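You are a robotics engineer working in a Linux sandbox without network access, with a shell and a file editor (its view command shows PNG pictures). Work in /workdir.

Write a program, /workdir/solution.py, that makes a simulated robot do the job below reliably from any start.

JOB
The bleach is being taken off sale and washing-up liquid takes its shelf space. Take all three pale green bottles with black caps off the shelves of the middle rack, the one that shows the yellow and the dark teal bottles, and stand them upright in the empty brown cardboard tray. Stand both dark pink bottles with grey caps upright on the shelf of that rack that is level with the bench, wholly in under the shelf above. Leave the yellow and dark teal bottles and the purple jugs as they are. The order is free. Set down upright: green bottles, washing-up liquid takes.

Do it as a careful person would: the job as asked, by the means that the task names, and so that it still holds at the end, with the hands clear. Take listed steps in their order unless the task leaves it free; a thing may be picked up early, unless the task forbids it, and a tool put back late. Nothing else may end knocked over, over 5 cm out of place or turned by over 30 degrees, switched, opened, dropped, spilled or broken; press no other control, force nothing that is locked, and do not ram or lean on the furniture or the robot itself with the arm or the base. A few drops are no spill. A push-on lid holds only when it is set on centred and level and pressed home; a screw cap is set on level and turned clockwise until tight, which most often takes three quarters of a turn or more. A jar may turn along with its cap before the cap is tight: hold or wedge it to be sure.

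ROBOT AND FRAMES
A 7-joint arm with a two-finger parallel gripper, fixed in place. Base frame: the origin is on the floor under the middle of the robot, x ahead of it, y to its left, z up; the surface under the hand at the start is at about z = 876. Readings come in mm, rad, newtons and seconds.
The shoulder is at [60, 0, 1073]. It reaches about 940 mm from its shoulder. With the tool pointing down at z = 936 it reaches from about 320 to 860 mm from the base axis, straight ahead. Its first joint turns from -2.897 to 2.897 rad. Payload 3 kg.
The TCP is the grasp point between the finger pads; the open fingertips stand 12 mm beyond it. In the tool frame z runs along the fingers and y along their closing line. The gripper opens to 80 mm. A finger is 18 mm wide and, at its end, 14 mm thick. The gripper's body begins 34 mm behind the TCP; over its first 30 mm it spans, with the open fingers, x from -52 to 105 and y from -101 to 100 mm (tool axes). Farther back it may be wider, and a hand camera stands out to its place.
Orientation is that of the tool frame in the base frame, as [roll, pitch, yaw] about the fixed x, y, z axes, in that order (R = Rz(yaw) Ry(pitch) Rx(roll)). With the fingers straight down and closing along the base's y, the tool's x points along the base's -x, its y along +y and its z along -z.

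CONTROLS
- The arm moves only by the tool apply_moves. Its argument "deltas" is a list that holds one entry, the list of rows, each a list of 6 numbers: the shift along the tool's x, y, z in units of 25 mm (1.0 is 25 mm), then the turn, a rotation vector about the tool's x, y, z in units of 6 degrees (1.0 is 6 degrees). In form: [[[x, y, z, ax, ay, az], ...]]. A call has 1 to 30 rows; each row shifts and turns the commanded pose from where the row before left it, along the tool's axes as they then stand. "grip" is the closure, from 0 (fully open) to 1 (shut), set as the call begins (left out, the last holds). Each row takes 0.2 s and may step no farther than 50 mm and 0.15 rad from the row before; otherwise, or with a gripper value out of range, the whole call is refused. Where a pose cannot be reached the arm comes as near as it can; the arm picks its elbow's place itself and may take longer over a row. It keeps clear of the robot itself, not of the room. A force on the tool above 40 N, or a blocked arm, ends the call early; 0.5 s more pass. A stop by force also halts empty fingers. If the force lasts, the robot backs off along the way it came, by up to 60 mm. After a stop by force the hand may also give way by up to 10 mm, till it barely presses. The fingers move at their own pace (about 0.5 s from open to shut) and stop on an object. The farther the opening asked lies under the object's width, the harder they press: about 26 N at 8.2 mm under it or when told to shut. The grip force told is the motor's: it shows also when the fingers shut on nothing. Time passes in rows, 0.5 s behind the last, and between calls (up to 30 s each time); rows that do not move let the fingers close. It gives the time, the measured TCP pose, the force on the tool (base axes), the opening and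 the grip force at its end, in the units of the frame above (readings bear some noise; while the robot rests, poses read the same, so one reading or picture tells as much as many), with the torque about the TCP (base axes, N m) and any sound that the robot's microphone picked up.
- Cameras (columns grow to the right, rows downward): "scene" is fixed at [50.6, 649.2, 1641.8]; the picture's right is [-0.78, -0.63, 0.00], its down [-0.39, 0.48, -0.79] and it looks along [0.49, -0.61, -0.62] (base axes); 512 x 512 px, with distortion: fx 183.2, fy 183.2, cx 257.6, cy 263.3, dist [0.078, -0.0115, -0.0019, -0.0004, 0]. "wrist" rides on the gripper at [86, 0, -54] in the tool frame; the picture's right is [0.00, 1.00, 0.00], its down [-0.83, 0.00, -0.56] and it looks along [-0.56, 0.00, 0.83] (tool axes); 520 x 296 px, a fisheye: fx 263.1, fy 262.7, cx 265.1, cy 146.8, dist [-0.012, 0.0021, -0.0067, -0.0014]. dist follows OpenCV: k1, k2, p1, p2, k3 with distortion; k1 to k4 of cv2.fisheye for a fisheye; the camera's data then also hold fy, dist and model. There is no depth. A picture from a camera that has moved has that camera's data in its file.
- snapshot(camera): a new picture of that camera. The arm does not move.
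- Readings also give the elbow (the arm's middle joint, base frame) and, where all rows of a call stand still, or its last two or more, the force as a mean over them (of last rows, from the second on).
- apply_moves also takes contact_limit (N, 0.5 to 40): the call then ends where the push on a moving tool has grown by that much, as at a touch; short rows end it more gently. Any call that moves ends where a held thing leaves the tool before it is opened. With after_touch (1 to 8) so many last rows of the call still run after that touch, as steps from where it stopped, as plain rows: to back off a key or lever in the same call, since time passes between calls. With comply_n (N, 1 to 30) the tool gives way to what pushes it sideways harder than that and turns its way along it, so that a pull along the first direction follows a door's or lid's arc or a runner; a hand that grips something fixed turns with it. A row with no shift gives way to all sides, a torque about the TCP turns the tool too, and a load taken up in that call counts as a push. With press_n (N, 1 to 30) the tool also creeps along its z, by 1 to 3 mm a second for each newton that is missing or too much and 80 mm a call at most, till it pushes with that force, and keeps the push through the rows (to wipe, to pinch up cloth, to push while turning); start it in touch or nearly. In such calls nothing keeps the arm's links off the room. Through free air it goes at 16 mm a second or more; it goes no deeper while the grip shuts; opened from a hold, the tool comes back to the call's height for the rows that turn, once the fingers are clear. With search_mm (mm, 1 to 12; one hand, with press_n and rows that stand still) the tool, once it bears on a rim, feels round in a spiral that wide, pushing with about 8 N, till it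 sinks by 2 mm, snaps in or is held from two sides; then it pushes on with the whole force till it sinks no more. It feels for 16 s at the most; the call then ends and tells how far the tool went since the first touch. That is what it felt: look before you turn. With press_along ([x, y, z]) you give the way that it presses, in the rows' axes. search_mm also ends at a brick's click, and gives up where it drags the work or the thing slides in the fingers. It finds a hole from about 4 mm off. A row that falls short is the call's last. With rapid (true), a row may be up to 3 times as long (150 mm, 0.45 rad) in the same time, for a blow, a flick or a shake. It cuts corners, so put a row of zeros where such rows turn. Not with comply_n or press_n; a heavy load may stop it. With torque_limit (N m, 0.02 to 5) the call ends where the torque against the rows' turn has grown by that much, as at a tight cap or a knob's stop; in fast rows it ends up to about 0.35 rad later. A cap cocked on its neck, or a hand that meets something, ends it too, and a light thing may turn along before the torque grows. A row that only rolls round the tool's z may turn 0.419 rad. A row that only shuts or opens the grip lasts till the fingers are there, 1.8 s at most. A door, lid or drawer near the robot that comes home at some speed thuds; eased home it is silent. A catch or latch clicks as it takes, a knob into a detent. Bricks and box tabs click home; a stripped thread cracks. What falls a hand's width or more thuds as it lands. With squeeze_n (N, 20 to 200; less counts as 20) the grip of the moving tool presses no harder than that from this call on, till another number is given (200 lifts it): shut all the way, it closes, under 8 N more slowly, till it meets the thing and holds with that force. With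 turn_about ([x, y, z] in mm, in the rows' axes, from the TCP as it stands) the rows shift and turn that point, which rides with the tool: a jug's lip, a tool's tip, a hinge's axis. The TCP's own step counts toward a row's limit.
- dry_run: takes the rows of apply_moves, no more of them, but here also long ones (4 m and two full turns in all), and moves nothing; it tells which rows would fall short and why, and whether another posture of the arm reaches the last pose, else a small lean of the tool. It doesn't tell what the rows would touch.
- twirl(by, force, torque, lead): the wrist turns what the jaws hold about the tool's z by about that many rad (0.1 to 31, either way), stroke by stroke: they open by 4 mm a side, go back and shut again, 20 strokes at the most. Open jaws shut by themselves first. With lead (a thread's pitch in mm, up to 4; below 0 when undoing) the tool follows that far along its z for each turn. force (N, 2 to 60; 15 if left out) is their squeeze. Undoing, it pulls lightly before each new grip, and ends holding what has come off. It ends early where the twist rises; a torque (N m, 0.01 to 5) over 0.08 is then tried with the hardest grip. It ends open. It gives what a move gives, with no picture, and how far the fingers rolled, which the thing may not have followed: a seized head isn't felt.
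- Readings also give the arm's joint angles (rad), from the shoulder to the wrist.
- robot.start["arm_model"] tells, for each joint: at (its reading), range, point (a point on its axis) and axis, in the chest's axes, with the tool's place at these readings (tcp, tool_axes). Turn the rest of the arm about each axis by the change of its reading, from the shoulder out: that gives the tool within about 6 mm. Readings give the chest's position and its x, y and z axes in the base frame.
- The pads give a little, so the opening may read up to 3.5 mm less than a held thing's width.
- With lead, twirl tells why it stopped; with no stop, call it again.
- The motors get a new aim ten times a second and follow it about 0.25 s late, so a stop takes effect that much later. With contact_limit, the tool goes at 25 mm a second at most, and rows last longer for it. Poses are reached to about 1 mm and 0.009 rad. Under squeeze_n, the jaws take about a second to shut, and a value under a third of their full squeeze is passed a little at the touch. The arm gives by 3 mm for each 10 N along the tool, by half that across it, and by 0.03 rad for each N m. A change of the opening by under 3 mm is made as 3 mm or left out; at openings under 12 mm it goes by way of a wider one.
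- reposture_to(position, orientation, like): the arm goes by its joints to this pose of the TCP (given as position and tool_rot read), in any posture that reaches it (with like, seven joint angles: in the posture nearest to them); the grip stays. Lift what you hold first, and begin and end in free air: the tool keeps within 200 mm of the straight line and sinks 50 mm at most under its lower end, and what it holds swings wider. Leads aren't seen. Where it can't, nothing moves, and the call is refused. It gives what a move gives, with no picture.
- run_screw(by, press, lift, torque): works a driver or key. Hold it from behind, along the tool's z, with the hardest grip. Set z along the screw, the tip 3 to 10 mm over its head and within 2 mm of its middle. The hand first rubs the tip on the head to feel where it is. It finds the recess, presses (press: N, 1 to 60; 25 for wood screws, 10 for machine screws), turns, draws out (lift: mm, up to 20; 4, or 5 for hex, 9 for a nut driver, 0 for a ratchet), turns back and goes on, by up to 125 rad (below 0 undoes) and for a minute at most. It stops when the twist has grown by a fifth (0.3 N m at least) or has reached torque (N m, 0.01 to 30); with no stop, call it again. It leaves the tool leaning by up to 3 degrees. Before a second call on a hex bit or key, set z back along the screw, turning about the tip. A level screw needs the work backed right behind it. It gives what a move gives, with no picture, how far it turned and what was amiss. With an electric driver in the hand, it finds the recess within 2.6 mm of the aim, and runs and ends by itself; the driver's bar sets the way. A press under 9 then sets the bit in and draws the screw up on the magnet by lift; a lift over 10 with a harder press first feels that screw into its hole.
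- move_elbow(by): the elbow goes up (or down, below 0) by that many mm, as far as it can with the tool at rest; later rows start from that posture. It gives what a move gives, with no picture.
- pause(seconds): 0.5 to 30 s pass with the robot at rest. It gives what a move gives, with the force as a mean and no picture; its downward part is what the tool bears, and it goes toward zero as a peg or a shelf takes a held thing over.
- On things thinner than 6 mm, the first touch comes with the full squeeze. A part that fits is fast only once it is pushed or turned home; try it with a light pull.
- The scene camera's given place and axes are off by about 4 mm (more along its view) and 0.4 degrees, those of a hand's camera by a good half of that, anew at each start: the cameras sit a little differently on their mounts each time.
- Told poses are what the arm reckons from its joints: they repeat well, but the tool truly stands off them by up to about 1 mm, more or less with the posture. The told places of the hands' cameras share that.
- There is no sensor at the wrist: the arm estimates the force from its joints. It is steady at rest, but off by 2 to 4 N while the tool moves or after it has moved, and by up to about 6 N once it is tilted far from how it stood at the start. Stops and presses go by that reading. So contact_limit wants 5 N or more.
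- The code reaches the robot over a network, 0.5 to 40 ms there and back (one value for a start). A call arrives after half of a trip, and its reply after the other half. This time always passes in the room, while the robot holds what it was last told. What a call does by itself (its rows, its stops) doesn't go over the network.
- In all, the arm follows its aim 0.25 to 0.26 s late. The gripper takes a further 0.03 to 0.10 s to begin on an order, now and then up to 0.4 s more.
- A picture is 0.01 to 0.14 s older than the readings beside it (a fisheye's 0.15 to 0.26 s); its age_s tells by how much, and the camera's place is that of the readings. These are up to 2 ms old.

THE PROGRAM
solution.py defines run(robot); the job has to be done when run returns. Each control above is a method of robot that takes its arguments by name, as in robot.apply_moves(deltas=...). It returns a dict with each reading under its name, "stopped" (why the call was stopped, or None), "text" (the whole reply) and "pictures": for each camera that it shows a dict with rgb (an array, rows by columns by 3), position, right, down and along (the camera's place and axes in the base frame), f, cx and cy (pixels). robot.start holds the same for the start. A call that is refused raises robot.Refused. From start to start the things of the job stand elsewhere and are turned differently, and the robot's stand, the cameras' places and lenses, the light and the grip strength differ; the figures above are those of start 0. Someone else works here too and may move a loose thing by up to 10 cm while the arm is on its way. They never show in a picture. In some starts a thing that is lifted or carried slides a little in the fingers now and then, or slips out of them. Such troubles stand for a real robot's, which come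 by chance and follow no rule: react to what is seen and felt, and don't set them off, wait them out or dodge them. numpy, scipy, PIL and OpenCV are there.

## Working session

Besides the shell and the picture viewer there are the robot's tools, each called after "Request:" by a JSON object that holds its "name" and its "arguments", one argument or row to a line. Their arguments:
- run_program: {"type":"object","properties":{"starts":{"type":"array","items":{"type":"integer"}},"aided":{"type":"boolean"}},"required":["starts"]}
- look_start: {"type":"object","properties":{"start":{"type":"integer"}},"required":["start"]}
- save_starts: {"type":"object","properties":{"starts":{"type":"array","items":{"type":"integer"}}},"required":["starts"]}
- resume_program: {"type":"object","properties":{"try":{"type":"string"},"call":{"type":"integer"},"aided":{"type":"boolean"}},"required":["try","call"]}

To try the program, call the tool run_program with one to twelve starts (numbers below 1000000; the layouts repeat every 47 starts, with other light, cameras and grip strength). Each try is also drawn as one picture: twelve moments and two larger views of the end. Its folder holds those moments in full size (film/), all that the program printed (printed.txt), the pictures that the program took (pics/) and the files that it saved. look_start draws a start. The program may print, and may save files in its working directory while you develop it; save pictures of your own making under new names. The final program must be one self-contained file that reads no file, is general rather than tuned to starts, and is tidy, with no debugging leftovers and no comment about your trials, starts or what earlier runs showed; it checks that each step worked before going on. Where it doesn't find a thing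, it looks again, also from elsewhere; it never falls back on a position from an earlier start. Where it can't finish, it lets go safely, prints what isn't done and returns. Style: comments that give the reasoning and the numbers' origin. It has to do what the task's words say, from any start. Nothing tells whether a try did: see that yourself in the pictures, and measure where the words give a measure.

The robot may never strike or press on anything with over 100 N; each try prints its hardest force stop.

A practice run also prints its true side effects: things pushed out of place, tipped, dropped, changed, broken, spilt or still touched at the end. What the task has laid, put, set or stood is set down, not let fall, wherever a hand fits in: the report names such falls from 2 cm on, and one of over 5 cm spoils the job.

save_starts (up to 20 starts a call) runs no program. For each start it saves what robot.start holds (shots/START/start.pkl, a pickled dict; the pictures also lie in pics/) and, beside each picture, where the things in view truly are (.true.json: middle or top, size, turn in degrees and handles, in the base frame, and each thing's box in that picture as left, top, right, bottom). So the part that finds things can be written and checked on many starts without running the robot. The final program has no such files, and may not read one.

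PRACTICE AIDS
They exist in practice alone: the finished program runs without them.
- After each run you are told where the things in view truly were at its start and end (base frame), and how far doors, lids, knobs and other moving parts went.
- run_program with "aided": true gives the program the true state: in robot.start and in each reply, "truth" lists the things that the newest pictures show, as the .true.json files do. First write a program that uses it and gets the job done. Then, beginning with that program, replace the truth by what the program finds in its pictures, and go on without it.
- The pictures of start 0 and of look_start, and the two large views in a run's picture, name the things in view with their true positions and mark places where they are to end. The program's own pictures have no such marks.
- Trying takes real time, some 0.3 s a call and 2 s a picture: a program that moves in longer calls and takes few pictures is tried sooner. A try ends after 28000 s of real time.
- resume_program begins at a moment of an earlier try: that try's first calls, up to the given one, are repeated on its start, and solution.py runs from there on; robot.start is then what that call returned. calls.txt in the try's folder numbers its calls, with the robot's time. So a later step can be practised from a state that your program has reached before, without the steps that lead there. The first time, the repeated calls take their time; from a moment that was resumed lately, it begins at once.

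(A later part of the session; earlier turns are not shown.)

```bash
cd /workdir && cat src/f_job.py
```

```text
# ------------------------------------------------------------------ the job
OPEN = 62.0  # mm between the pads: 15 on either side of a cap
LIFT = SLIDE  # a bottle is lifted this far before it moves sideways ...
HOVER = SLIDE + 9  # ... and brought this far above its new place, from where the surface is felt for
# The bottles are taken by their caps: the bodies leave only 5 mm a side in the open jaws, and at cap height the
# hand passes over the shoulders of other goods. Under a shelf the fingers must point nearly level. The camera
# goes below the hand, where there is more room.
ANY_PITCH = tool_axes(0.0, np.radians([4, 10, 16, 22, 29, 37, 50, 65, 85]))
LOW_PITCH = ANY_PITCH[:6]


def lift_of(thing):
    """Up, but no farther from the shoulder: the deepest bottles stand at the very end of the arm's reach."""
    out = thing.grip_point() - SHOULDER
    return LIFT * np.r_[-out[:2] * out[2] / (out[:2] @ out[:2]), 1]


def moved_tool(q, by):
    p, R = tool_pose(q)
    return solve_ik(p + by, R, q, spare=Q_SPARE - 0.04)


def legs(path, marks):
    """A path in parts that end where the TCP has these distances left to go; each with its distance."""
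    left, at = np.r_[np.cumsum(norm(np.diff(tool_pose(path)[0], axis=0))[::-1])[::-1], 0], 0
    for mark in marks:
        stop = int(np.argmax(left <= mark))
        if stop > at or mark == marks[0]:
            yield path[at:stop + 1], float(left[stop])
            at = stop


class Job:
    def __init__(self, robot):
        self.arm = Arm(robot)
        self.scene = Scene(np.array(robot.start["pictures"]["scene"]["position"]))
        self.eyes = Eyes(robot, self.arm, self.scene)
        self.missed = np.zeros((0, 7))  # grasps that the arm strayed from; after two, the like of them is shunned

    # -------------------------------------------------------------- looking around
    def view(self, places, yaw, dip, *keep_out):
        """Take a picture from the first of these camera places that can be reached, looking along yaw and down
        by dip. The camera looks 34 degrees to the side of the fingers."""
        arm, R = self.arm, tool_axes(yaw, dip + np.radians(34))
        space = Space(self.scene.solids() + list(keep_out), arm.width)
        for place in places:
            point = place - R @ CAMERA_AT
            q, miss = solve_ik(point, R, arm.q, spare=Q_SPARE + 0.12)
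            if miss[0] > 1 or space.gap(q)[0] < 30 or abs(q[0, 2]) > 1.2:
                q, gap, _ = postures_at(space, point, R, any_yaw=False)
                q = q[gap >= max(min(gap.max(initial=0), 30), 20)][:2]
            with contextlib.suppress(Strayed):
                arm.follow(space, way_out(space, arm.q))
                path = find_path(space, arm.q, q, wanted=14)
                if path is not None:
                    arm.follow(space, path)
                    return self.eyes.look()

    def survey_bench(self, aside):
        """Down at the bench, from a ring round the base."""
        for yaw in np.radians([-75, -25, 25, 75]) + 0.25 * aside:
            places = [np.r_[SHOULDER[:2] + r * unit(yaw), z] for z in (1430, 1380) for r in (220, 260, 190)]
            self.view(places, yaw, np.radians(68 - 8 * abs(aside)))

    def survey_racks(self, aside):
        for yaw in np.radians([50, 0, -50]) + 0.25 * aside:
            self.view([np.r_[r * unit(yaw), z] for z in (1400, 1340) for r in (320, 280)], yaw, np.radians(8))

    def survey_shelves(self, aside):
        """Along both shelves from above the goods' shoulders, to see those at the back too."""
        rack = self.scene.rack
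        own, unknown = rack.to_own(SHOULDER)[1], rack.box(-10, RACK_DEPTH, -BAY, BAY, BENCH, 2100)
        for z, dip, sides in ((1170, 20, [-400, -130, 130, 400]), (1480, 8, [330, 0, -330])):
            for v in np.array(sides) + 90 * aside:
                places = [rack.point(u, v + f * (own - v), z)
                          for u, f in ((-230 + 60 * abs(aside), 0), (-280, 0.2), (-200, 0.4), (-330, 0.4))]
                self.view(places, rack.yaw + np.clip((v - own) / 2500 - v / 1800, -0.3, 0.3), np.radians(dip), unknown)

    def survey(self):
        """Find everything afresh. While something is missing, the views are taken again from a little aside."""
        arm, scene, eyes = self.arm, self.scene, self.eyes
        if scene.rack is None:
            arm.grip(80)
            if arm.p[2] < 1280:  # clear of whatever stands on the bench
                arm.check(arm.shift((1280 - arm.p[2]) * UP, 30))
        else:
            eyes.pictures = []
        for aside in (0, 1, -1):
            self.survey_bench(aside)
            if scene.rack is None:
                self.survey_racks(aside)
                if not eyes.find_rack():
                    continue
            eyes.take_stock(WANTED)
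            self.survey_shelves(aside)
            eyes.take_stock(OUTLINES)
            if not scene.missing():
                scene.fallen = []
                break
        else:
            if scene.rack is None:
                raise Trouble("the rack was not found")
        eyes.align_on_tray()
        eyes.sure = True

    # -------------------------------------------------------------- choosing a move
    def loaded(self, thing, load):
        """The space for a carry. The tray's walls count as higher, in case the bottle slides."""
        walls = [(*wall[:7], wall[7] + SLIDE) for tray in self.scene.of_kind("tray") for wall in tray.solids()[1:]]
        return Space(self.scene.solids(thing) + walls, 31, load)

    def grasps(self, thing, axes, *without):
        """Postures with the open fingers round the cap, their clearance there and lifted, and their axes' number."""
        space, half = Space(self.scene.solids(thing, *without), OPEN), lift_of(thing) / 2
        q, _, aim = postures_at(space, thing.grip_point() + half, axes)
        if len(q) == 0:
            return q, np.zeros(0), aim
        (low, miss_low), (high, miss_high) = moved_tool(q, -half), moved_tool(q, half)
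        fit = (miss_low + miss_high < 1) & ((norm((low[:, None] - self.missed) * Q_WEIGHT) < 0.3).sum(1) < 2)
        return low, np.where(fit, np.minimum(space.gap(low), space.gap(high)), -99), aim

    def is_free(self, thing, spots, room):
        """Whether the bottle would stand this clear of everything else at these spots (x, y, z of its foot)."""
        z = spots[..., 2].max(initial=BENCH)
        beside = Space([s for s in self.scene.solids(thing) if s[6] < z + 100 and s[7] > z + 10], 0).solids
        return solid_gap(beside, spots[..., None, :] + 100 * UP, np.array([0, 35, 100.0])).min(-1) > room

    def final_spots(self, thing):
        if thing.kind == "green" and not self.scene.tray:
            return np.zeros((0, 3))
        if thing.kind == "green":  # two rows of three, 14 mm from the walls and 24 from each other
            x, y = np.meshgrid([-97, 0, 97], [-47, 47])
            spots = self.scene.tray.point(x, y, BENCH + TRAY_WALL)
            return spots[self.is_free(thing, spots, 10)]
        spots = self.scene.rack.point(*np.meshgrid([85, 180], np.arange(-425, 426, 25)), BENCH)
        spots, chosen = spots[self.is_free(thing, spots, 22)], []
        for spot in spots[np.argsort(norm(spots - SHOULDER))]:
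            if all(norm(spot - other) > 45 for other in chosen):
                chosen.append(spot)
        return np.reshape(chosen[:12], (-1, 3))

    def resting_spots(self, thing):
        """Open places about an arm's easy reach away, where a bottle can be taken again with any pitch."""
        u, v = np.meshgrid([-330, -260, -190, -120, -60, 60], np.arange(-560, 561, 70))
        spots = self.scene.rack.point(u, v, BENCH)
        reach = norm((spots - SHOULDER)[..., :2])
        spots = spots[(reach > 480) & (reach < 740) & self.is_free(thing, spots, 60)]
        if self.scene.tray:
            spots = spots[(np.abs(self.scene.tray.to_own(spots)) > TRAY_HALF).any(1)]
        spots = spots[norm(spots[:, :2] - thing.xy) > 80]
        return spots[np.argsort(norm(spots[:, :2] - thing.xy))[:8]]

    def plan(self, thing, spots, axes, least, later):
        """A grasp, the spot and the postures over it, with this much clearance and with paths between them.
        later: grasps of the other bottles, which the bottle in its new place should leave free."""
        q, gap, aim = self.grasps(thing, axes)
        best = np.array([gap[aim == k].max(initial=-99) for k in range(len(axes))])
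        usable = [k for k in np.argsort(-np.minimum(best, 20) - 0.01 * np.arange(len(axes))) if best[k] >= least]
        usable = usable[:3] + usable[3:][-1:]
        if not usable or len(spots) == 0:
            return None
        kinds, places = (n.ravel() for n in np.meshgrid(usable, np.arange(len(spots))))
        hand, above = Space(self.scene.solids(thing), OPEN), spots + (GRIP_HEIGHT[thing.kind] + HOVER) * UP
        ends, room, pair = postures_at(hand, above[places], axes[kinds], tries=40)
        if len(ends) == 0:
            return None
        down, miss = moved_tool(ends, -HOVER * UP)
        room = np.where(miss < 1, np.minimum(room, hand.gap(down)), -99)
        worth = np.zeros(len(spots))
        for n, spot in enumerate(spots):
            there = Space(Thing(thing.kind, spot[:2], spot[2]).solids(), OPEN)
            for other, other_gap in later:
                kept = np.minimum(other_gap, there.gap(other)).max()
                worth[n] -= 3 * np.clip(min(other_gap.max(), 20) - kept, 0, 25)
            if any(other.kind == thing.kind and other is not thing for other in self.scene.pending()):
                left = np.minimum(room, there.gap(ends)) >= 12
                worth[n] += 3 * min(len(set(places[pair[left]]) - {n}), 3)
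        room[worth[places[pair]] < -2 * (20 - least)] = -99
        score = np.minimum(best[kinds[pair]], 20) + np.minimum(room, 20) + worth[places[pair]]
        score[room < least] = -np.inf
        # Each pitch is tried with its best end postures, then with any, and at last with a longer search. A short
        # carry counts for more than room.
        found = []
        for slack, rounds, short in ((4, 80, 130), (15, 80, np.inf), (15, 350, np.inf)):
            for k in sorted(usable, key=lambda k: -score[kinds[pair] == k].max(initial=-np.inf)):
                fit = (kinds[pair] == k) & (score > score.max() - slack) & (score > -np.inf)
                starts = q[(aim == k) & (gap >= max(least, min(best[k], 20) - slack))]
                loaded = self.loaded(thing, thing.as_load(axes[k]))
                carry = find_path(loaded, moved_tool(starts, lift_of(thing))[0], ends[fit], rounds)
                if carry is not None:
                    end = norm(ends - carry[-1]).argmin()
                    found.append((len(carry) / 5 - score[end] - 2 * min(least_gap(loaded, carry), 8), end, carry))
                    if len(carry) < 90:
                        break
            if any(len(carry) < short for _, _, carry in found):
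                break
        for _, end, carry in sorted(found, key=lambda f: f[0]):
            grasp = moved_tool(carry[:1], -lift_of(thing))[0]
            approach = find_path(Space(self.scene.solids(), OPEN), self.arm.q, grasp)
            if approach is not None:
                return functools.partial(self.move, thing, approach, spots[places[pair[end]]], carry)
        return None

    def open_places(self, thing):
        """Places near the bottle where the hand gets round its cap, and the room there. It is the mean over 20 mm
        all round, because a pushed bottle wanders off a little."""
        scene, (u, v) = self.scene, self.scene.rack.to_own(thing.xy)
        grid = scene.rack.point(*np.mgrid[max(u - 100, 40):u + 101:20, v - 160:v + 161:20], thing.z)
        caps = np.repeat(grid.reshape(-1, 3), 2, 0) + (GRIP_HEIGHT[thing.kind] + LIFT / 2) * UP
        _, gap, aim = postures_at(Space(scene.solids(*scene.pending()), OPEN), caps,
                                  np.tile(LOW_PITCH[[0, 2]], (len(caps) // 2, 1, 1)), tries=30)
        room = np.zeros(grid.shape[:2])
        np.maximum.at(room.ravel(), aim // 2, np.minimum(gap, 18))
        room = ndimage.uniform_filter(room, 3)
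        return grid[room > 6][:, :2], room[room > 6]

    def plan_push(self, thing, most):
        """For a bottle so close behind other goods that the hand cannot get round its cap: the first of a chain of
        pushes to where it can. Chains grow cheapest first, from so many places at most; few and roomy pushes are
        cheap."""
        solids, (places, room) = self.scene.solids(thing), self.open_places(thing)
        chains, tried = [(0, 0, thing.xy, None)] * (len(places) > 0), []
        while chains:
            _, cost, xy, first = chains.pop(0)
            if first and norm(places - xy).min() < 13:
                approach = find_path(Space(self.scene.solids(), 80), self.arm.q, first[0][0])
                if approach is not None:
                    return functools.partial(self.push, thing, approach, *first)
                chains = [chain for chain in chains if norm(chain[3][0][0] - first[0][0]) > 0]
            elif len(tried) < most and all(norm(xy - other) > 20 for other in tried):
                tried.append(xy)
                for way in tool_axes(self.scene.rack.yaw + np.radians(np.arange(-135, 136, 15)), 0.0)[..., 2]:
                    strokes, gaps = push_strokes(solids, np.r_[xy, thing.z], way)
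                    for k in range(4, len(STAGES)):
                        end, gap = np.r_[xy, thing.z] + STAGES[k] * way, gaps[:, k].max(initial=0)
                        if gap < 3 or not self.is_free(thing, end, 8):
                            break
                        so_far = cost + 60 + 6 * max(12 - gap, 0)
                        to_go = (2 * norm(places - end[:2]) + 6 * (18 - room)).min()
                        stroke = strokes[gaps[:, k].argmax(), :k + 1]
                        chains.append((so_far + to_go, so_far, end[:2], first or (stroke, way)))
                chains.sort(key=lambda chain: chain[0])
        return None

    def choose(self):
        """The next move, as a function that makes it. Deep bottles go first, while the bench is still clear for the
        forearm; a bottle that cannot go straight to its place is set down where it can be taken afresh."""
        scene, empty = self.scene, Space(self.scene.solids(), OPEN)
        self.arm.follow(empty, way_out(empty, self.arm.q))
        pending = sorted(scene.pending(), key=lambda t: (t.kind == "pink", t.z >= UPPER, -norm(t.xy - SHOULDER[:2])))
        shelved = {t: self.grasps(t, LOW_PITCH, *pending)[:2] for t in pending if scene.rack.to_own(t.xy)[0] > 0}
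        room = {thing: gap.max(initial=0) for thing, (_, gap) in shelved.items()}
        turns = [(least, thing) for least in (12, 4) for thing in pending if room.get(thing, 99) > 4]
        for thing in shelved:
            if room[thing] < 8 and (move := self.plan_push(thing, 1 if room[thing] > 4 else 12)):
                return move
        if any(gap < 12 for gap in room.values()):  # pink bottles might come to stand in a hard one's way
            turns.sort(key=lambda turn: turn[1].kind == "pink")
        for least, thing in turns:
            later = [grasps for other, grasps in shelved.items() if other is not thing and room[other] > 4]
            axes = LOW_PITCH if thing in shelved else ANY_PITCH
            move = self.plan(thing, self.final_spots(thing), LOW_PITCH if thing.kind == "pink" else axes, least, later)
            if move is None and least < 12 and thing.moves < 3:
                move = self.plan(thing, self.resting_spots(thing), axes, least, later)
                move = move or (thing in shelved and self.plan_push(thing, 3))
            if move:
                return move
        return None

    # -------------------------------------------------------------- making it
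    def reach(self, path, opening):
        """Bring the fingers to a bottle, with fresh looks on the way: from afar the scene camera sees more, from near
        the wrist camera. If something has been moved, the way that the hand came is the one known to be free."""
        self.arm.grip(opening)
        space, behind = Space(self.scene.solids(), opening), []
        for leg, left in legs(path, (9999, 800, 450, 260, 160, 90, 40, 0)):
            self.arm.follow(space, leg)
            behind.append(leg)
            if not all(self.eyes.check(camera) for camera in ["wrist"] * (left <= 260) + ["scene"] * (left > 90)):
                back = np.vstack(behind[-4:])[::-1]
                if least_gap(Space(self.scene.solids(), opening), back) > 2:
                    self.arm.follow(space, back)
                raise Trouble("something seems to have been moved")

    def take(self, thing):
        arm = self.arm
        arm.grip(0)
        if not 26 < arm.width < 36:
            arm.grip(OPEN)
            raise Trouble("the fingers did not close on a cap")
        arm.holding, arm.firm = thing.as_load(arm.R), arm.width
        thing.moves += 1

    def way_to(self, thing, spots):
        """For the bottle in the hand: one of the spots and a path to just above it, or None."""
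        if len(spots) == 0:
            return None
        arm, hand = self.arm, Space(self.scene.solids(thing), OPEN)
        loaded = self.loaded(thing, arm.holding)
        R = tool_pose(loaded.level(arm.q[None])[0][0])[1]
        ends, room, place = postures_at(hand, spots + (GRIP_HEIGHT[thing.kind] + HOVER) * UP, R)
        out = way_out(loaded, arm.q)
        for least in (12, 4):
            path = find_path(loaded, out[-1], ends[room >= least])
            if path is not None:
                return spots[place[norm(ends - path[-1]).argmin()]], np.vstack([out[:-1], path])
        return None

    def travel(self, thing, path):
        """Carry the bottle along a path; False if something is seen to have been moved. It fills the wrist camera's
        picture, so the scene camera keeps watch, last before the bottle's foot comes level with the tray's rim.
        The rest of the way is felt for."""
        arm, loaded = self.arm, self.loaded(thing, self.arm.holding)
        for leg, left in legs(path, (600, 260, 100, 0)):
            if left > 0:
                arm.follow(loaded, leg)
                if not self.eyes.check("scene", held=thing):
                    return False
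            else:
                arm.follow(loaded, leg, contact_limit=14)
        return True

    def lower(self, thing, surface):
        """Lower the bottle till it stands on a surface at this height. A touch that comes early may mean that it
        has slid, and counts if a second push gets no farther; it cannot have slid by more than its cap's height."""
        arm, down = self.arm, surface + GRIP_HEIGHT[thing.kind]
        for _ in range(12):
            start = arm.p[2]
            try:
                arm.check(arm.shift(max(down - 8 - start, -60) * UP, 2, contact_limit=6))
            except Stopped:
                if arm.p[2] < down + 3 or (arm.p[2] > start - 1.5 and arm.p[2] < down + 22):
                    return
                if arm.p[2] > start - 1.5:
                    raise
            if arm.p[2] < down - 6:
                break
        raise Stopped("the bottle did not come to stand where it should")

    def carry(self, thing, spot, path):
        """Stand the bottle on the spot or, if that can no longer be had, on another."""
        arm, origin = self.arm, np.r_[thing.xy, thing.z][None]
        with contextlib.suppress(Stopped):
            arm.check(arm.shift(lift_of(thing), 3))
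        arm.check_hold()  # one that has slid already is put back and taken afresh
        loaded = self.loaded(thing, arm.holding)
        path = polish(loaded, np.vstack([arm.q, path[1:]]), 4, 9)  # the bottle was not taken exactly as planned
        way = (spot, path) if least_gap(loaded, path) > 2 else self.way_to(thing, spot[None])
        wanted, bumped = spot[None], False
        for _ in range(8):
            choices = [wanted, self.final_spots(thing)] * (not bumped) + [self.resting_spots(thing), origin]
            way = way or next(filter(None, (self.way_to(thing, spots) for spots in choices)), None)
            if way is None:
                break
            (spot, path), way = way, None
            try:
                if self.travel(thing, path):
                    return self.lower(thing, spot[2])
                wanted = np.zeros((0, 3))
            except Strayed:
                pass
            except Stopped:  # the scene must be wrong hereabouts, so the bottle is parked till after a new survey
                bumped, self.eyes.sure = True, False
                with contextlib.suppress(Stopped):
                    arm.check(arm.shift(LIFT * UP, 3))
        raise Trouble("no way was left for the bottle in the hand")

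    def let_go(self, thing):
        """Open, at first only a little so that the bottle settles between the pads, and see that it stands there."""
        arm = self.arm
        thing.xy, thing.z, arm.holding = arm.p[:2].copy(), self.scene.surface(arm.p), None
        if arm.width > EMPTY:
            arm.grip(arm.width + 8)
        arm.grip(OPEN)
        if not self.eyes.check("wrist", [thing]):  # it may lie anywhere within its length and a little
            self.scene.fallen.append(solid(arm.p, 0, 250, 250, 250, thing.z, thing.z + 70))

    def push(self, thing, approach, stroke, way):
        """Push, and draw back the way that the hand came; the next survey tells how it went."""
        self.reach(approach, 80)
        arm, space = self.arm, Space(self.scene.solids(thing), 80)
        self.eyes.sure = False
        with contextlib.suppress(Trouble):
            arm.follow(space, stroke, contact_limit=14)
        done = norm(tool_pose(stroke)[0] - arm.p).argmin()
        thing.xy = thing.xy + max(STAGES[done], 0) * way[:2]
        arm.follow(space, np.vstack([arm.q, stroke[done::-1]]))
        arm.follow(Space(self.scene.solids(), 80), list(legs(approach, (200, 0)))[-1][0][::-1])

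    def move(self, thing, approach, spot, path):
        """However the carry ends, a bottle still in the hand is stood on what is under it before the fingers open."""
        try:
            self.reach(approach, OPEN)
        except Strayed:
            self.missed = np.vstack([self.missed, approach[-1]])
            raise
        self.take(thing)
        try:
            self.carry(thing, spot, path)
        except Exception:
            if self.arm.width > EMPTY:
                with contextlib.suppress(Trouble):
                    self.lower(thing, self.scene.surface(self.arm.p))
            raise
        finally:
            self.let_go(thing)

    def work(self):
        """Survey, move bottles till none is left or something is in doubt, and so on, till a survey leaves no move
        to make. So the last survey checks the result, and it ends with the hand well clear."""
        for _ in range(12):
            try:
                self.survey()
                moves = 0
                while self.eyes.sure and moves < 15 and (move := self.choose()):
                    moves += 1
                    with contextlib.suppress(Strayed):
                        move()
                if moves == 0:
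                    break
            except Exception as why:  # whatever went wrong, the hand is empty by now and a fresh survey is the way on
                print(f"Looking again: {why}.")

    def report(self):
        scene = self.scene
        faults = ["the rack was not found"] if scene.rack is None else (
            [f"a {kind} {'was' if kind == 'tray' else 'bottle was'} not found" for kind in scene.missing()]
            + [f"a {thing.kind} bottle is not in its place" for thing in scene.pending()])
        print("Not done: " + "; ".join(faults) + "." if faults else "Done: all five bottles are seen in their places.")


def run(robot):
    job = Job(robot)
    job.work()
    job.report()
```

```bash
cd /workdir && cat src/a_arm.py src/b_world.py
```

```text
"""Clear the green bottles off the middle rack into the tray and stand the pink ones on its bench-level shelf.

The wrist camera surveys bench and shelves; the rack is fitted to the pictures by its edges and each thing by its
coloured outline. Every move is planned for the whole arm in that scene, watched by both cameras on the way, and ends
with the bottle felt down onto its place. Any doubt leads to a new survey, and the last survey checks the result.
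Lengths are in mm and angles in rad, in the base frame unless said otherwise.
"""
import contextlib
import functools

import cv2
import numpy as np
from scipy import ndimage
from scipy.linalg import solve_banded
from scipy.optimize import minimize
from scipy.spatial.transform import Rotation as Rot

UP = np.array([0.0, 0.0, 1.0])


def unit(angle):
    return np.array([np.cos(angle), np.sin(angle)])


def norm(v):
    return np.sqrt((v * v).sum(-1))


# ------------------------------------------------------------------ the arm
# Link lengths and twists (modified Denavit-Hartenberg; mm, quarter turns), the joints' senses, zeros and
# ranges, all as robot.start["arm_model"] tells them.
SHOULDER = np.array([60.0, 0.0, 1073.0])
LINKS = [(0, 0, 0), (0, 0, -1), (0, 316, 1), (82.5, 0, 1), (-82.5, 384, -1), (0, 0, 1), (88, 0, 1)]
TOOL_LENGTH = 207.0
SENSE = np.array([1, 1, 1, -1, 1, -1, 1.0])
ZERO = np.array([0, 0, 0, 0, 0, np.pi, np.pi])
Q_MIN = np.array([-2.862, -1.727, -2.862, 0.105, -2.862, -0.575, -3.647])
Q_MAX = np.array([2.862, 1.727, 2.862, 3.036, 2.862, 3.124, 2.076])
# Plans keep this far from the joints' ends, as the arm's own posture differs a little. From the ends of the three
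# joints that swing the elbow it draws back by itself.
Q_SPARE = np.array([0.33, 0.08, 0.33, 0.08, 0.33, 0.08, 0.08])
LEVER = 200.0  # mm that one rad of the tool's turn counts for


def frames(q):
    """Axes (n, 8, 3, 3) and origins (n, 8, 3) of the seven links and the tool for postures q (n, 7)."""
    t = np.atleast_2d(q) * SENSE + ZERO
    c, s = np.cos(t)[..., None], np.sin(t)[..., None]
    R, P = np.empty((len(t), 8, 3, 3)), np.empty((len(t), 8, 3))
    (x, y, z), p = np.eye(3), SHOULDER
    for i, (a, d, twist) in enumerate(LINKS):
        if twist:
            y, z = twist * z, -twist * y
        p = p + a * x + d * z
        x, y = c[:, i] * x + s[:, i] * y, c[:, i] * y - s[:, i] * x
        R[:, i, :, 0], R[:, i, :, 1], R[:, i, :, 2], P[:, i] = x, y, z, p
    R[:, 7], P[:, 7] = R[:, 6], p + TOOL_LENGTH * z
    return R, P


def tool_pose(q):
    R, P = frames(q)
    return (P[0, 7], R[0, 7]) if np.ndim(q) == 1 else (P[:, 7], R[:, 7])


def jacobian(R, P):
    """(n, 6, 7): the TCP's shift and the tool's turn (times LEVER) for each joint."""
    axes = R[:, :7, :, 2] * SENSE[:, None]
    return np.concatenate([np.cross(axes, P[:, 7:] - P[:, :7]), LEVER * axes], 2).transpose(0, 2, 1)


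def least_step(J, error, damping=3.0):
    """The smallest joint step that removes the error."""
    Jt = J.transpose(0, 2, 1)
    return (Jt @ np.linalg.solve(J @ Jt + damping ** 2 * np.eye(J.shape[1]), error[..., None]))[..., 0]


def self_motion(J):
    """The joint direction that swings the elbow and leaves the tool at rest."""
    return np.linalg.svd(J)[2][:, -1]


def agility(R, P):
    """How far each posture is from a singular one, and the slope of that by the joints. Where the tool moves less
    than 15 mm per rad in its worst direction, the arm jams or starts to shake; so what it has above that is counted
    like mm of clearance. A stretched elbow is singular too, but harmless and needed for the deepest bottles."""
    J = jacobian(R, P)
    squares, ways = np.linalg.eigh(J @ J.transpose(0, 2, 1))
    least, way = np.sqrt(np.abs(squares[:, 0])), ways[:, None, :, 0]
    shifts, turns = J[:, :3].transpose(0, 2, 1), J[:, 3:].transpose(0, 2, 1)
    parts = (way @ J).transpose(0, 2, 1) / (least[:, None, None] + 1e-6)
    inner = np.cumsum(parts * turns, 1)
    outer_shift, outer_turn = (np.cumsum((parts * x)[:, ::-1], 1)[:, ::-1] - parts * x for x in (shifts, turns))
    slope = (way[..., :3] * (np.cross(turns, outer_shift) + np.cross(inner, shifts))
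             + way[..., 3:] * np.cross(turns, outer_turn)).sum(2) / LEVER
    straight = np.maximum(1 - np.arccos(np.clip((R[:, 2, :, 2] * R[:, 4, :, 2]).sum(1), -1, 1)), 0)
    slope[:, 3] -= 120 * (straight > 0)
    return least - 15 + 120 * straight, slope


def solve_ik(p, R, q, rounds=30, spare=Q_SPARE):
    """Postures for the tool pose (p, R), from q by smallest steps, as the arm does itself; and the miss."""
    q = np.atleast_2d(q)
    for _ in range(rounds):
        F, P = frames(q)
        turn = Rot.from_matrix(R @ F[:, 7].transpose(0, 2, 1)).as_rotvec()
        error = np.concatenate([p - P[:, 7], LEVER * turn], 1)
        if np.abs(error).max() < 0.05:
            break
        step = least_step(jacobian(F, P), error)
        step *= 0.5 / np.maximum(0.5, np.abs(step).max(1, keepdims=True))
        q = np.clip(q + step, Q_MIN + spare, Q_MAX - spare)
    return q, norm(error)


def tool_axes(yaw, pitch):
    """Fingers pointing along yaw and down by pitch, closing along a level line, with the camera below them."""
    yaw, pitch = np.broadcast_arrays(yaw, pitch)
    z = np.stack([np.cos(yaw) * np.cos(pitch), np.sin(yaw) * np.cos(pitch), -np.sin(pitch)], -1)
    y = np.stack([-np.sin(yaw), np.cos(yaw), 0 * yaw], -1)
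    return np.stack([np.cross(y, z), y, z], -1)


# Balls (x, y, z, radius) that cover each link in its own axes. Those of the upper arm and forearm are 6 mm
# oversize, because the elbow's place is only foreseen, not commanded.
ARM_BALLS = {
    0: [(0, -75, 0, 62), (0, -25, 0, 62), (0, -35, -65, 62), (0, 0, -130, 66), (0, 0, -190, 72)],
    1: [(0, 0, 75, 62), (0, 0, 25, 62), (0, -65, 35, 62), (0, -125, 5, 64), (0, -175, 0, 64)],
    2: [(0, 0, -95, 66), (30, 25, -55, 64), (82, 58, 0, 62), (82, 20, 0, 62)],
    3: [(0, 0, 20, 62), (0, 0, 58, 62), (-45, 40, 30, 64), (-82, 95, 0, 66)],
    4: [(0, 0, -230, 64), (0, 30, -190, 58), (0, 65, -155, 44), (0, 82, -115, 40), (0, 90, -75, 41),
        (0, 90, -40, 45), (0, 82, 0, 55), (0, 40, 0, 57)],
    5: [(0, 0, 6, 53), (45, 8, 4, 52), (88, 43, 0, 52), (88, 10, 0, 49), (88, -20, 0, 49)],
    6: [(0, 0, 55, 48), (0, 0, 80, 48), (0, -42, 84, 29), (0, -64, 86, 25)],
}
# The hand in the tool's axes: its body (y within 101, from 34 mm behind the TCP), the block on its -x side
# (out to 52), and the camera with its stalk (out to 105 and more).
HAND_BALLS = ([(0, y, -56, 24) for y in (-78, -52, -26, 0, 26, 52, 78)]
              + [(0, y, -84, 30) for y in (-73, -44, -15, 15, 44, 73)]
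              + [(x, y, -46, 13) for x in (-8, 8) for y in (-89, 89)]
              + [(-40, y, z, 17) for y in (-14, 14) for z in (-52, -72)]
              + [(0, 85, -112, 16), (42, 0, -92, 15), (64, 0, -80, 15), (88, 0, -58, 25)])
CAMERA_AT = np.array([86.0, 0.0, -54.0])
FINGER_BALLS = [(8, 3, 11), (11, -13, 12), (14, -28, 14)]  # out from the pad's face, z, radius
# ------------------------------------------------------------------ shapes and distances
# A solid is an upright box with rounded edges: x, y, yaw, half length, half width, edge radius, foot, top.
def solid(xy, yaw, half_x, half_y, radius, foot, top):
    return xy[0], xy[1], yaw, half_x, half_y, radius, foot, top


# The robot's own plate and the mast with its head, measured in the pictures.
ROBOT_SOLIDS = [solid((-20, 40), 0, 185, 170, 0, 680, 745), solid((-160, 168), 0, 32, 32, 32, 700, 1600),
                solid((-140, 168), 0, 45, 98, 20, 1515, 1620)]


def solid_gap(s, c, ball):
    """Distance of balls (centres c; radius, added radius, half height: so also upright drums) from solids s."""
    dx, dy = c[..., 0] - s[..., 0], c[..., 1] - s[..., 1]
    a = np.abs(dx * s[..., 2] + dy * s[..., 3]) - s[..., 4]
    b = np.abs(dy * s[..., 2] - dx * s[..., 3]) - s[..., 5]
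    flat = (np.sqrt(np.maximum(a, 0) ** 2 + np.maximum(b, 0) ** 2) + np.minimum(np.maximum(a, b), 0)
            - s[..., 6] - ball[..., 1])
    high = np.abs(c[..., 2] - s[..., 7]) - s[..., 8] - ball[..., 2]
    return (np.sqrt(np.maximum(flat, 0) ** 2 + np.maximum(high, 0) ** 2) + np.minimum(np.maximum(flat, high), 0)
            - ball[..., 0])


class Space:
    """The arm, with its fingers at some opening and perhaps a load, among solids."""

    def __init__(self, solids, opening, load=None):
        """load: (up, drums), the room's up in the tool's axes and (centre in these axes, radius, half height)."""
        balls = [(link, *b, 0, 0) for link, bs in ARM_BALLS.items() for b in bs]
        balls += [(7, *b, 0, 0) for b in HAND_BALLS]
        balls += [(7, 0, side * (opening / 2 + y), z, r, 0, 0) for y, z, r in FINGER_BALLS for side in (-1, 1)]
        self.up, drums = load or (None, [])
        balls += [(7, *centre, 0, r, h) for centre, r, h in drums]
        balls = np.array(balls, float)
        self.link, self.local, self.ball = balls[:, 0].astype(int), balls[:, 1:4], balls[:, 4:]
        self.starts = np.searchsorted(self.link, np.arange(9))
        self.reach = self.ball[:, :1] + self.ball[:, [1, 1, 2]]
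        self.reach[(self.link == 0) & (self.local[:, 2] < -100)] = -1e4  # the arm's foot meets nothing new

        x, y, yaw, hx, hy, r, foot, top = np.array(list(solids) + ROBOT_SOLIDS, float).T
        c, s = np.cos(yaw), np.sin(yaw)
        self.solids = np.stack([x, y, c, s, hx - r, hy - r, r, (foot + top) / 2, (top - foot) / 2], 1)
        self.middle = self.solids[:, [0, 1, 7]]
        self.extent = np.stack([abs(c) * hx + abs(s) * hy, abs(s) * hx + abs(c) * hy, (top - foot) / 2], 1)

        # The hand and its load against the shoulder, the upper arm and the thick part of the forearm.
        late = np.flatnonzero((self.link >= 5) & ((self.ball[:, 0] > 23) | (self.ball[:, 1] > 0)))
        forearm = np.flatnonzero(self.link == 4)[:5]
        pairs = [(i, j) for i in late for j in np.flatnonzero(self.link <= 1)]
        pairs += [(i, j) for i in late if self.link[i] == 7 for j in forearm]
        self.pair_a, self.pair_b = np.array(pairs).T
        size = self.ball[:, 0] + np.hypot(self.ball[:, 1], self.ball[:, 2])
        self.pair_size = size[self.pair_a] + size[self.pair_b]

    def centres(self, R, P):
        out = np.empty((len(R), len(self.link), 3))
        for k in range(8):
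            part = slice(self.starts[k], self.starts[k + 1])
            out[:, part] = self.local[part] @ R[:, k].transpose(0, 2, 1) + P[:, k, None]
        return out

    def near(self, C, within):
        """Posture, ball and solid numbers and the gap, for all pairs whose bounding boxes come within this."""
        low, high = (C - self.reach).min((0, 1)) - within, (C + self.reach).max((0, 1)) + within
        some = np.flatnonzero(((self.middle + self.extent > low) & (self.middle - self.extent < high)).all(1))
        close = True
        for k in range(3):
            limit = (self.reach[:, k, None] + self.extent[some, k] + within).astype(np.float32)
            close = close & (np.abs(C[..., k, None].astype(np.float32)
                                    - self.middle[some, k].astype(np.float32)) < limit)
        n, b, s = np.nonzero(close)
        return n, b, some[s], solid_gap(self.solids[some[s]], C[n, b], self.ball[b])

    def gap(self, q, within=40.0):
        """The least clearance at each posture, up to the given bound."""
        q = np.atleast_2d(q)
        if len(q) == 0:
            return np.zeros(0)
        if len(q) > 200:
            return np.concatenate([self.gap(q[i:i + 200], within) for i in range(0, len(q), 200)])
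        R, P = frames(q)
        C = self.centres(R, P)
        own = (norm(C[:, self.pair_a] - C[:, self.pair_b]) - self.pair_size).min(1)
        out = np.minimum(np.minimum(own, agility(R, P)[0]), within)
        n, _, _, d = self.near(C, within)
        np.minimum.at(out, n, d)
        return out

    def contacts(self, R, P, within):
        """Posture number, gap and the gap's slope by the joints, for all pairs that come within this."""
        C = self.centres(R, P)
        n, b, s, d = self.near(C, within)
        n, b, s, d = (v[d < within] for v in (n, b, s, d))
        away = (solid_gap(self.solids[s][:, None], C[n, b][:, None] + 0.1 * np.eye(3), self.ball[b][:, None])
                - d[:, None]) / 0.1
        between = C[:, self.pair_a] - C[:, self.pair_b]
        own = norm(between) - self.pair_size
        m, k = np.nonzero(own < within)
        first = np.concatenate([0 * n, self.link[self.pair_b[k]] + 1])
        n, b, d = np.concatenate([n, m]), np.concatenate([b, self.pair_a[k]]), np.concatenate([d, own[m, k]])
        away = np.concatenate([away, between[m, k] / norm(between[m, k])[:, None]])
        axes = R[n, :7, :, 2] * SENSE[:, None]
        slope = (np.cross(axes, C[n, b][:, None] - P[n, :7]) * away[:, None]).sum(2)
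        joints = np.arange(7)
        slope *= (joints >= first[:, None]) & (joints <= self.link[b][:, None])
        free, freer = agility(R, P)
        m = np.flatnonzero(free < within)
        return np.r_[n, m], np.r_[d, free[m]], np.vstack([slope, freer[m]])

    def level(self, q, rounds=3):
        """The nearest postures in which the load hangs upright, and whether that was reached."""
        if self.up is None:
            return q, np.ones(len(q), bool)
        for _ in range(rounds):
            R, P = frames(q)
            lean = np.cross(R[:, 7] @ self.up, UP)[:, :2]
            q = np.clip(q + least_step(jacobian(R, P)[:, 3:5], LEVER * lean), Q_MIN + Q_SPARE, Q_MAX - Q_SPARE)
        return q, (frames(q)[0][:, 7] @ self.up)[:, 2] > np.cos(0.02)


# ------------------------------------------------------------------ the rack and the goods
BENCH = 876.0  # the bench top and the shelf that is level with it
UPPER = 1250.0  # the next shelf up
# The rack's build, measured in its own axes (u into it from its front, v to the left from its middle).
POST_INSIDE, BAY, RACK_DEPTH, LIP = 490.0, 533.0, 382.0, 30.0
DECKS = (UPPER, 1613.0, 1985.0)
CARD_DROP = 75.0  # a price card hangs down this far from a deck's top
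TRAY_HALF, TRAY_HEIGHT, TRAY_WALL = np.array([150.0, 100.0]), 60.0, 4.0

# Each kind of goods as a stack of (foot, top, half depth, half width, edge radius, shift to the left),
# measured in pictures rectified to the thing's own plane.
STACKS = {
    "green": [(0, 155, 35, 35, 35, 0), (155, 172, 30, 30, 30, 0), (172, 184, 23, 23, 23, 0), (184, 206, 16, 16, 16, 0)],
    "pink": [(0, 145, 33, 33, 33, 0), (145, 165, 29, 29, 29, 0), (165, 182, 22, 22, 22, 0), (182, 216, 16, 16, 16, 0)],
    "purple": [(0, 195, 29, 59, 20, 0), (195, 214, 28, 52, 22, 0), (214, 226, 23, 38, 20, 3),
               (226, 253, 17, 17, 17, 5)],
    "yellow": [(0, 198, 23, 38, 15, 0), (198, 209, 21, 29, 17, 0), (209, 243, 19, 19, 19, 0)],
    "teal": [(0, 135, 25, 47, 18, 0), (135, 155, 24, 38, 18, 9), (155, 175, 22, 27, 20, 19),
             (175, 214, 18, 19, 18, 21)],
}
WANTED = {"green": 3, "pink": 2, "tray": 1}
# On the caps, which span 186 to 206 and 200 to 216 mm. Lower down the pads would meet the shoulder or hook into
# the neck ring and drag the bottle as they open.
GRIP_HEIGHT = {"green": 198.0, "pink": 208.0}


class Plan2D:
    """A place and a turn in the plan view, with the axes that go with them."""

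    def __init__(self, xy, yaw):
        self.xy, self.yaw = np.array(xy, float), yaw

    def to_base(self, uv):
        return self.xy + np.asarray(uv) @ [unit(self.yaw), unit(self.yaw + np.pi / 2)]

    def to_own(self, xy):
        return (np.asarray(xy)[..., :2] - self.xy) @ [unit(-self.yaw), unit(np.pi / 2 - self.yaw)]

    def point(self, u, v, z):
        u, v, z = np.broadcast_arrays(u, v, z)
        return np.concatenate([self.to_base(np.stack([u, v], -1)), z[..., None]], -1)

    def box(self, u0, u1, v0, v1, foot, top, radius=0):
        middle = self.to_base([(u0 + u1) / 2, (v0 + v1) / 2])
        return solid(middle, self.yaw, abs(u1 - u0) / 2, abs(v1 - v0) / 2, radius, foot, top)


class Thing(Plan2D):
    def __init__(self, kind, xy, z, yaw=0.0):
        super().__init__(xy, yaw)
        self.kind, self.z, self.moves = kind, z, 0

    @property
    def pose(self):
        return np.r_[self.xy, self.yaw]

    def solids(self):
        if self.kind == "tray":
            (a, b), w, z, top = TRAY_HALF, TRAY_WALL, self.z, self.z + TRAY_HEIGHT
            walls = (-a, a, -b, w - b), (-a, a, b - w, b), (-a, w - a, -b, b), (a - w, a, -b, b)
            return [self.box(-a, a, -b, b, z, z + w)] + [self.box(*wall, z, top) for wall in walls]
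        return [self.box(-a, a, left - b, left + b, self.z + foot, self.z + top, r)
                for foot, top, a, b, r, left in STACKS[self.kind]]

    def grip_point(self):
        return np.array([*self.xy, self.z + GRIP_HEIGHT[self.kind]])

    def as_load(self, R):
        """This bottle as it hangs from a tool with axes R that holds it by the cap."""
        up = R.T @ UP
        return up, [(up * ((foot + top) / 2 - GRIP_HEIGHT[self.kind]), r, (top - foot) / 2)
                    for foot, top, r, *_ in STACKS[self.kind]]


def rack_solids(rack, cards):
    """Bench, decks, posts, wall, the racks at either side (shut off whole), the sign and the price cards."""
    out = [rack.box(-420, RACK_DEPTH, -1000, 1600, BENCH - 60, BENCH),
           rack.box(RACK_DEPTH, RACK_DEPTH + 100, -BAY, BAY, 0, 2100),
           rack.box(-3, RACK_DEPTH, -BAY, BAY, DECKS[1] - LIP, 2100),
           rack.box(0, RACK_DEPTH, -BAY, BAY, UPPER - LIP, UPPER),
           rack.box(-25, 0, -POST_INSIDE + 5, -900, 1335, 1900)]
    for side in (-1, 1):
        out += [rack.box(-3, 12, side * POST_INSIDE, side * BAY, BENCH, 2100),
                rack.box(RACK_DEPTH - 12, RACK_DEPTH, side * POST_INSIDE, side * BAY, BENCH, 2100),
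                rack.box(-12, RACK_DEPTH, side * BAY, side * 1600, BENCH, 2100)]
    return out + [rack.box(-5, 2, v0, v1, deck - CARD_DROP, deck) for v0, v1, deck in cards]


class Scene:
    """What is known of the room."""

    def __init__(self, camera):
        self.rack = None
        self.things, self.cards, self.clutter, self.card_votes = [], [], [], {}
        self.fallen = []  # where a bottle may be lying
        self.fixtures = [solid(camera, 0, 50, 50, 50, camera[2] - 50, camera[2] + 50)]  # the scene camera

    def solids(self, *without):
        if self.rack is None:
            # Until the rack is found the arm keeps near its base and high up, where it started.
            return self.fixtures + [solid((inner + 300) * unit(a), a, 300, 600, 0, 0, top)
                                    for a in np.radians([-90, -45, 0, 45, 90])
                                    for inner, top in ((545, 2500), (270, 1100))]
        return (self.fixtures + rack_solids(self.rack, self.cards) + self.clutter + self.fallen
                + [s for thing in self.things if thing not in without for s in thing.solids()])

    def screens(self):
        """What hides things from a camera, apart from other things."""
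        return rack_solids(self.rack, self.cards)[2:]

    def surface(self, point):
        """The height of the shelf or bench under a point."""
        return UPPER if point[2] > UPPER and self.rack.to_own(point)[0] > 0 else BENCH

    def of_kind(self, *kinds):
        return [thing for thing in self.things if thing.kind in kinds]

    @property
    def tray(self):
        return next(iter(self.of_kind("tray")), None)

    def missing(self):
        return [kind for kind, count in WANTED.items() for _ in range(count - len(self.of_kind(kind)))]

    def in_place(self, thing):
        if thing.kind == "green":
            return bool(self.tray) and thing.z < UPPER and (np.abs(self.tray.to_own(thing.xy)) < TRAY_HALF - 30).all()
        u, v = self.rack.to_own(thing.xy)
        return thing.z < UPPER and u > 50 and abs(v) < POST_INSIDE - 33

    def pending(self):
        return [thing for thing in self.of_kind("green", "pink") if not self.in_place(thing)]
```

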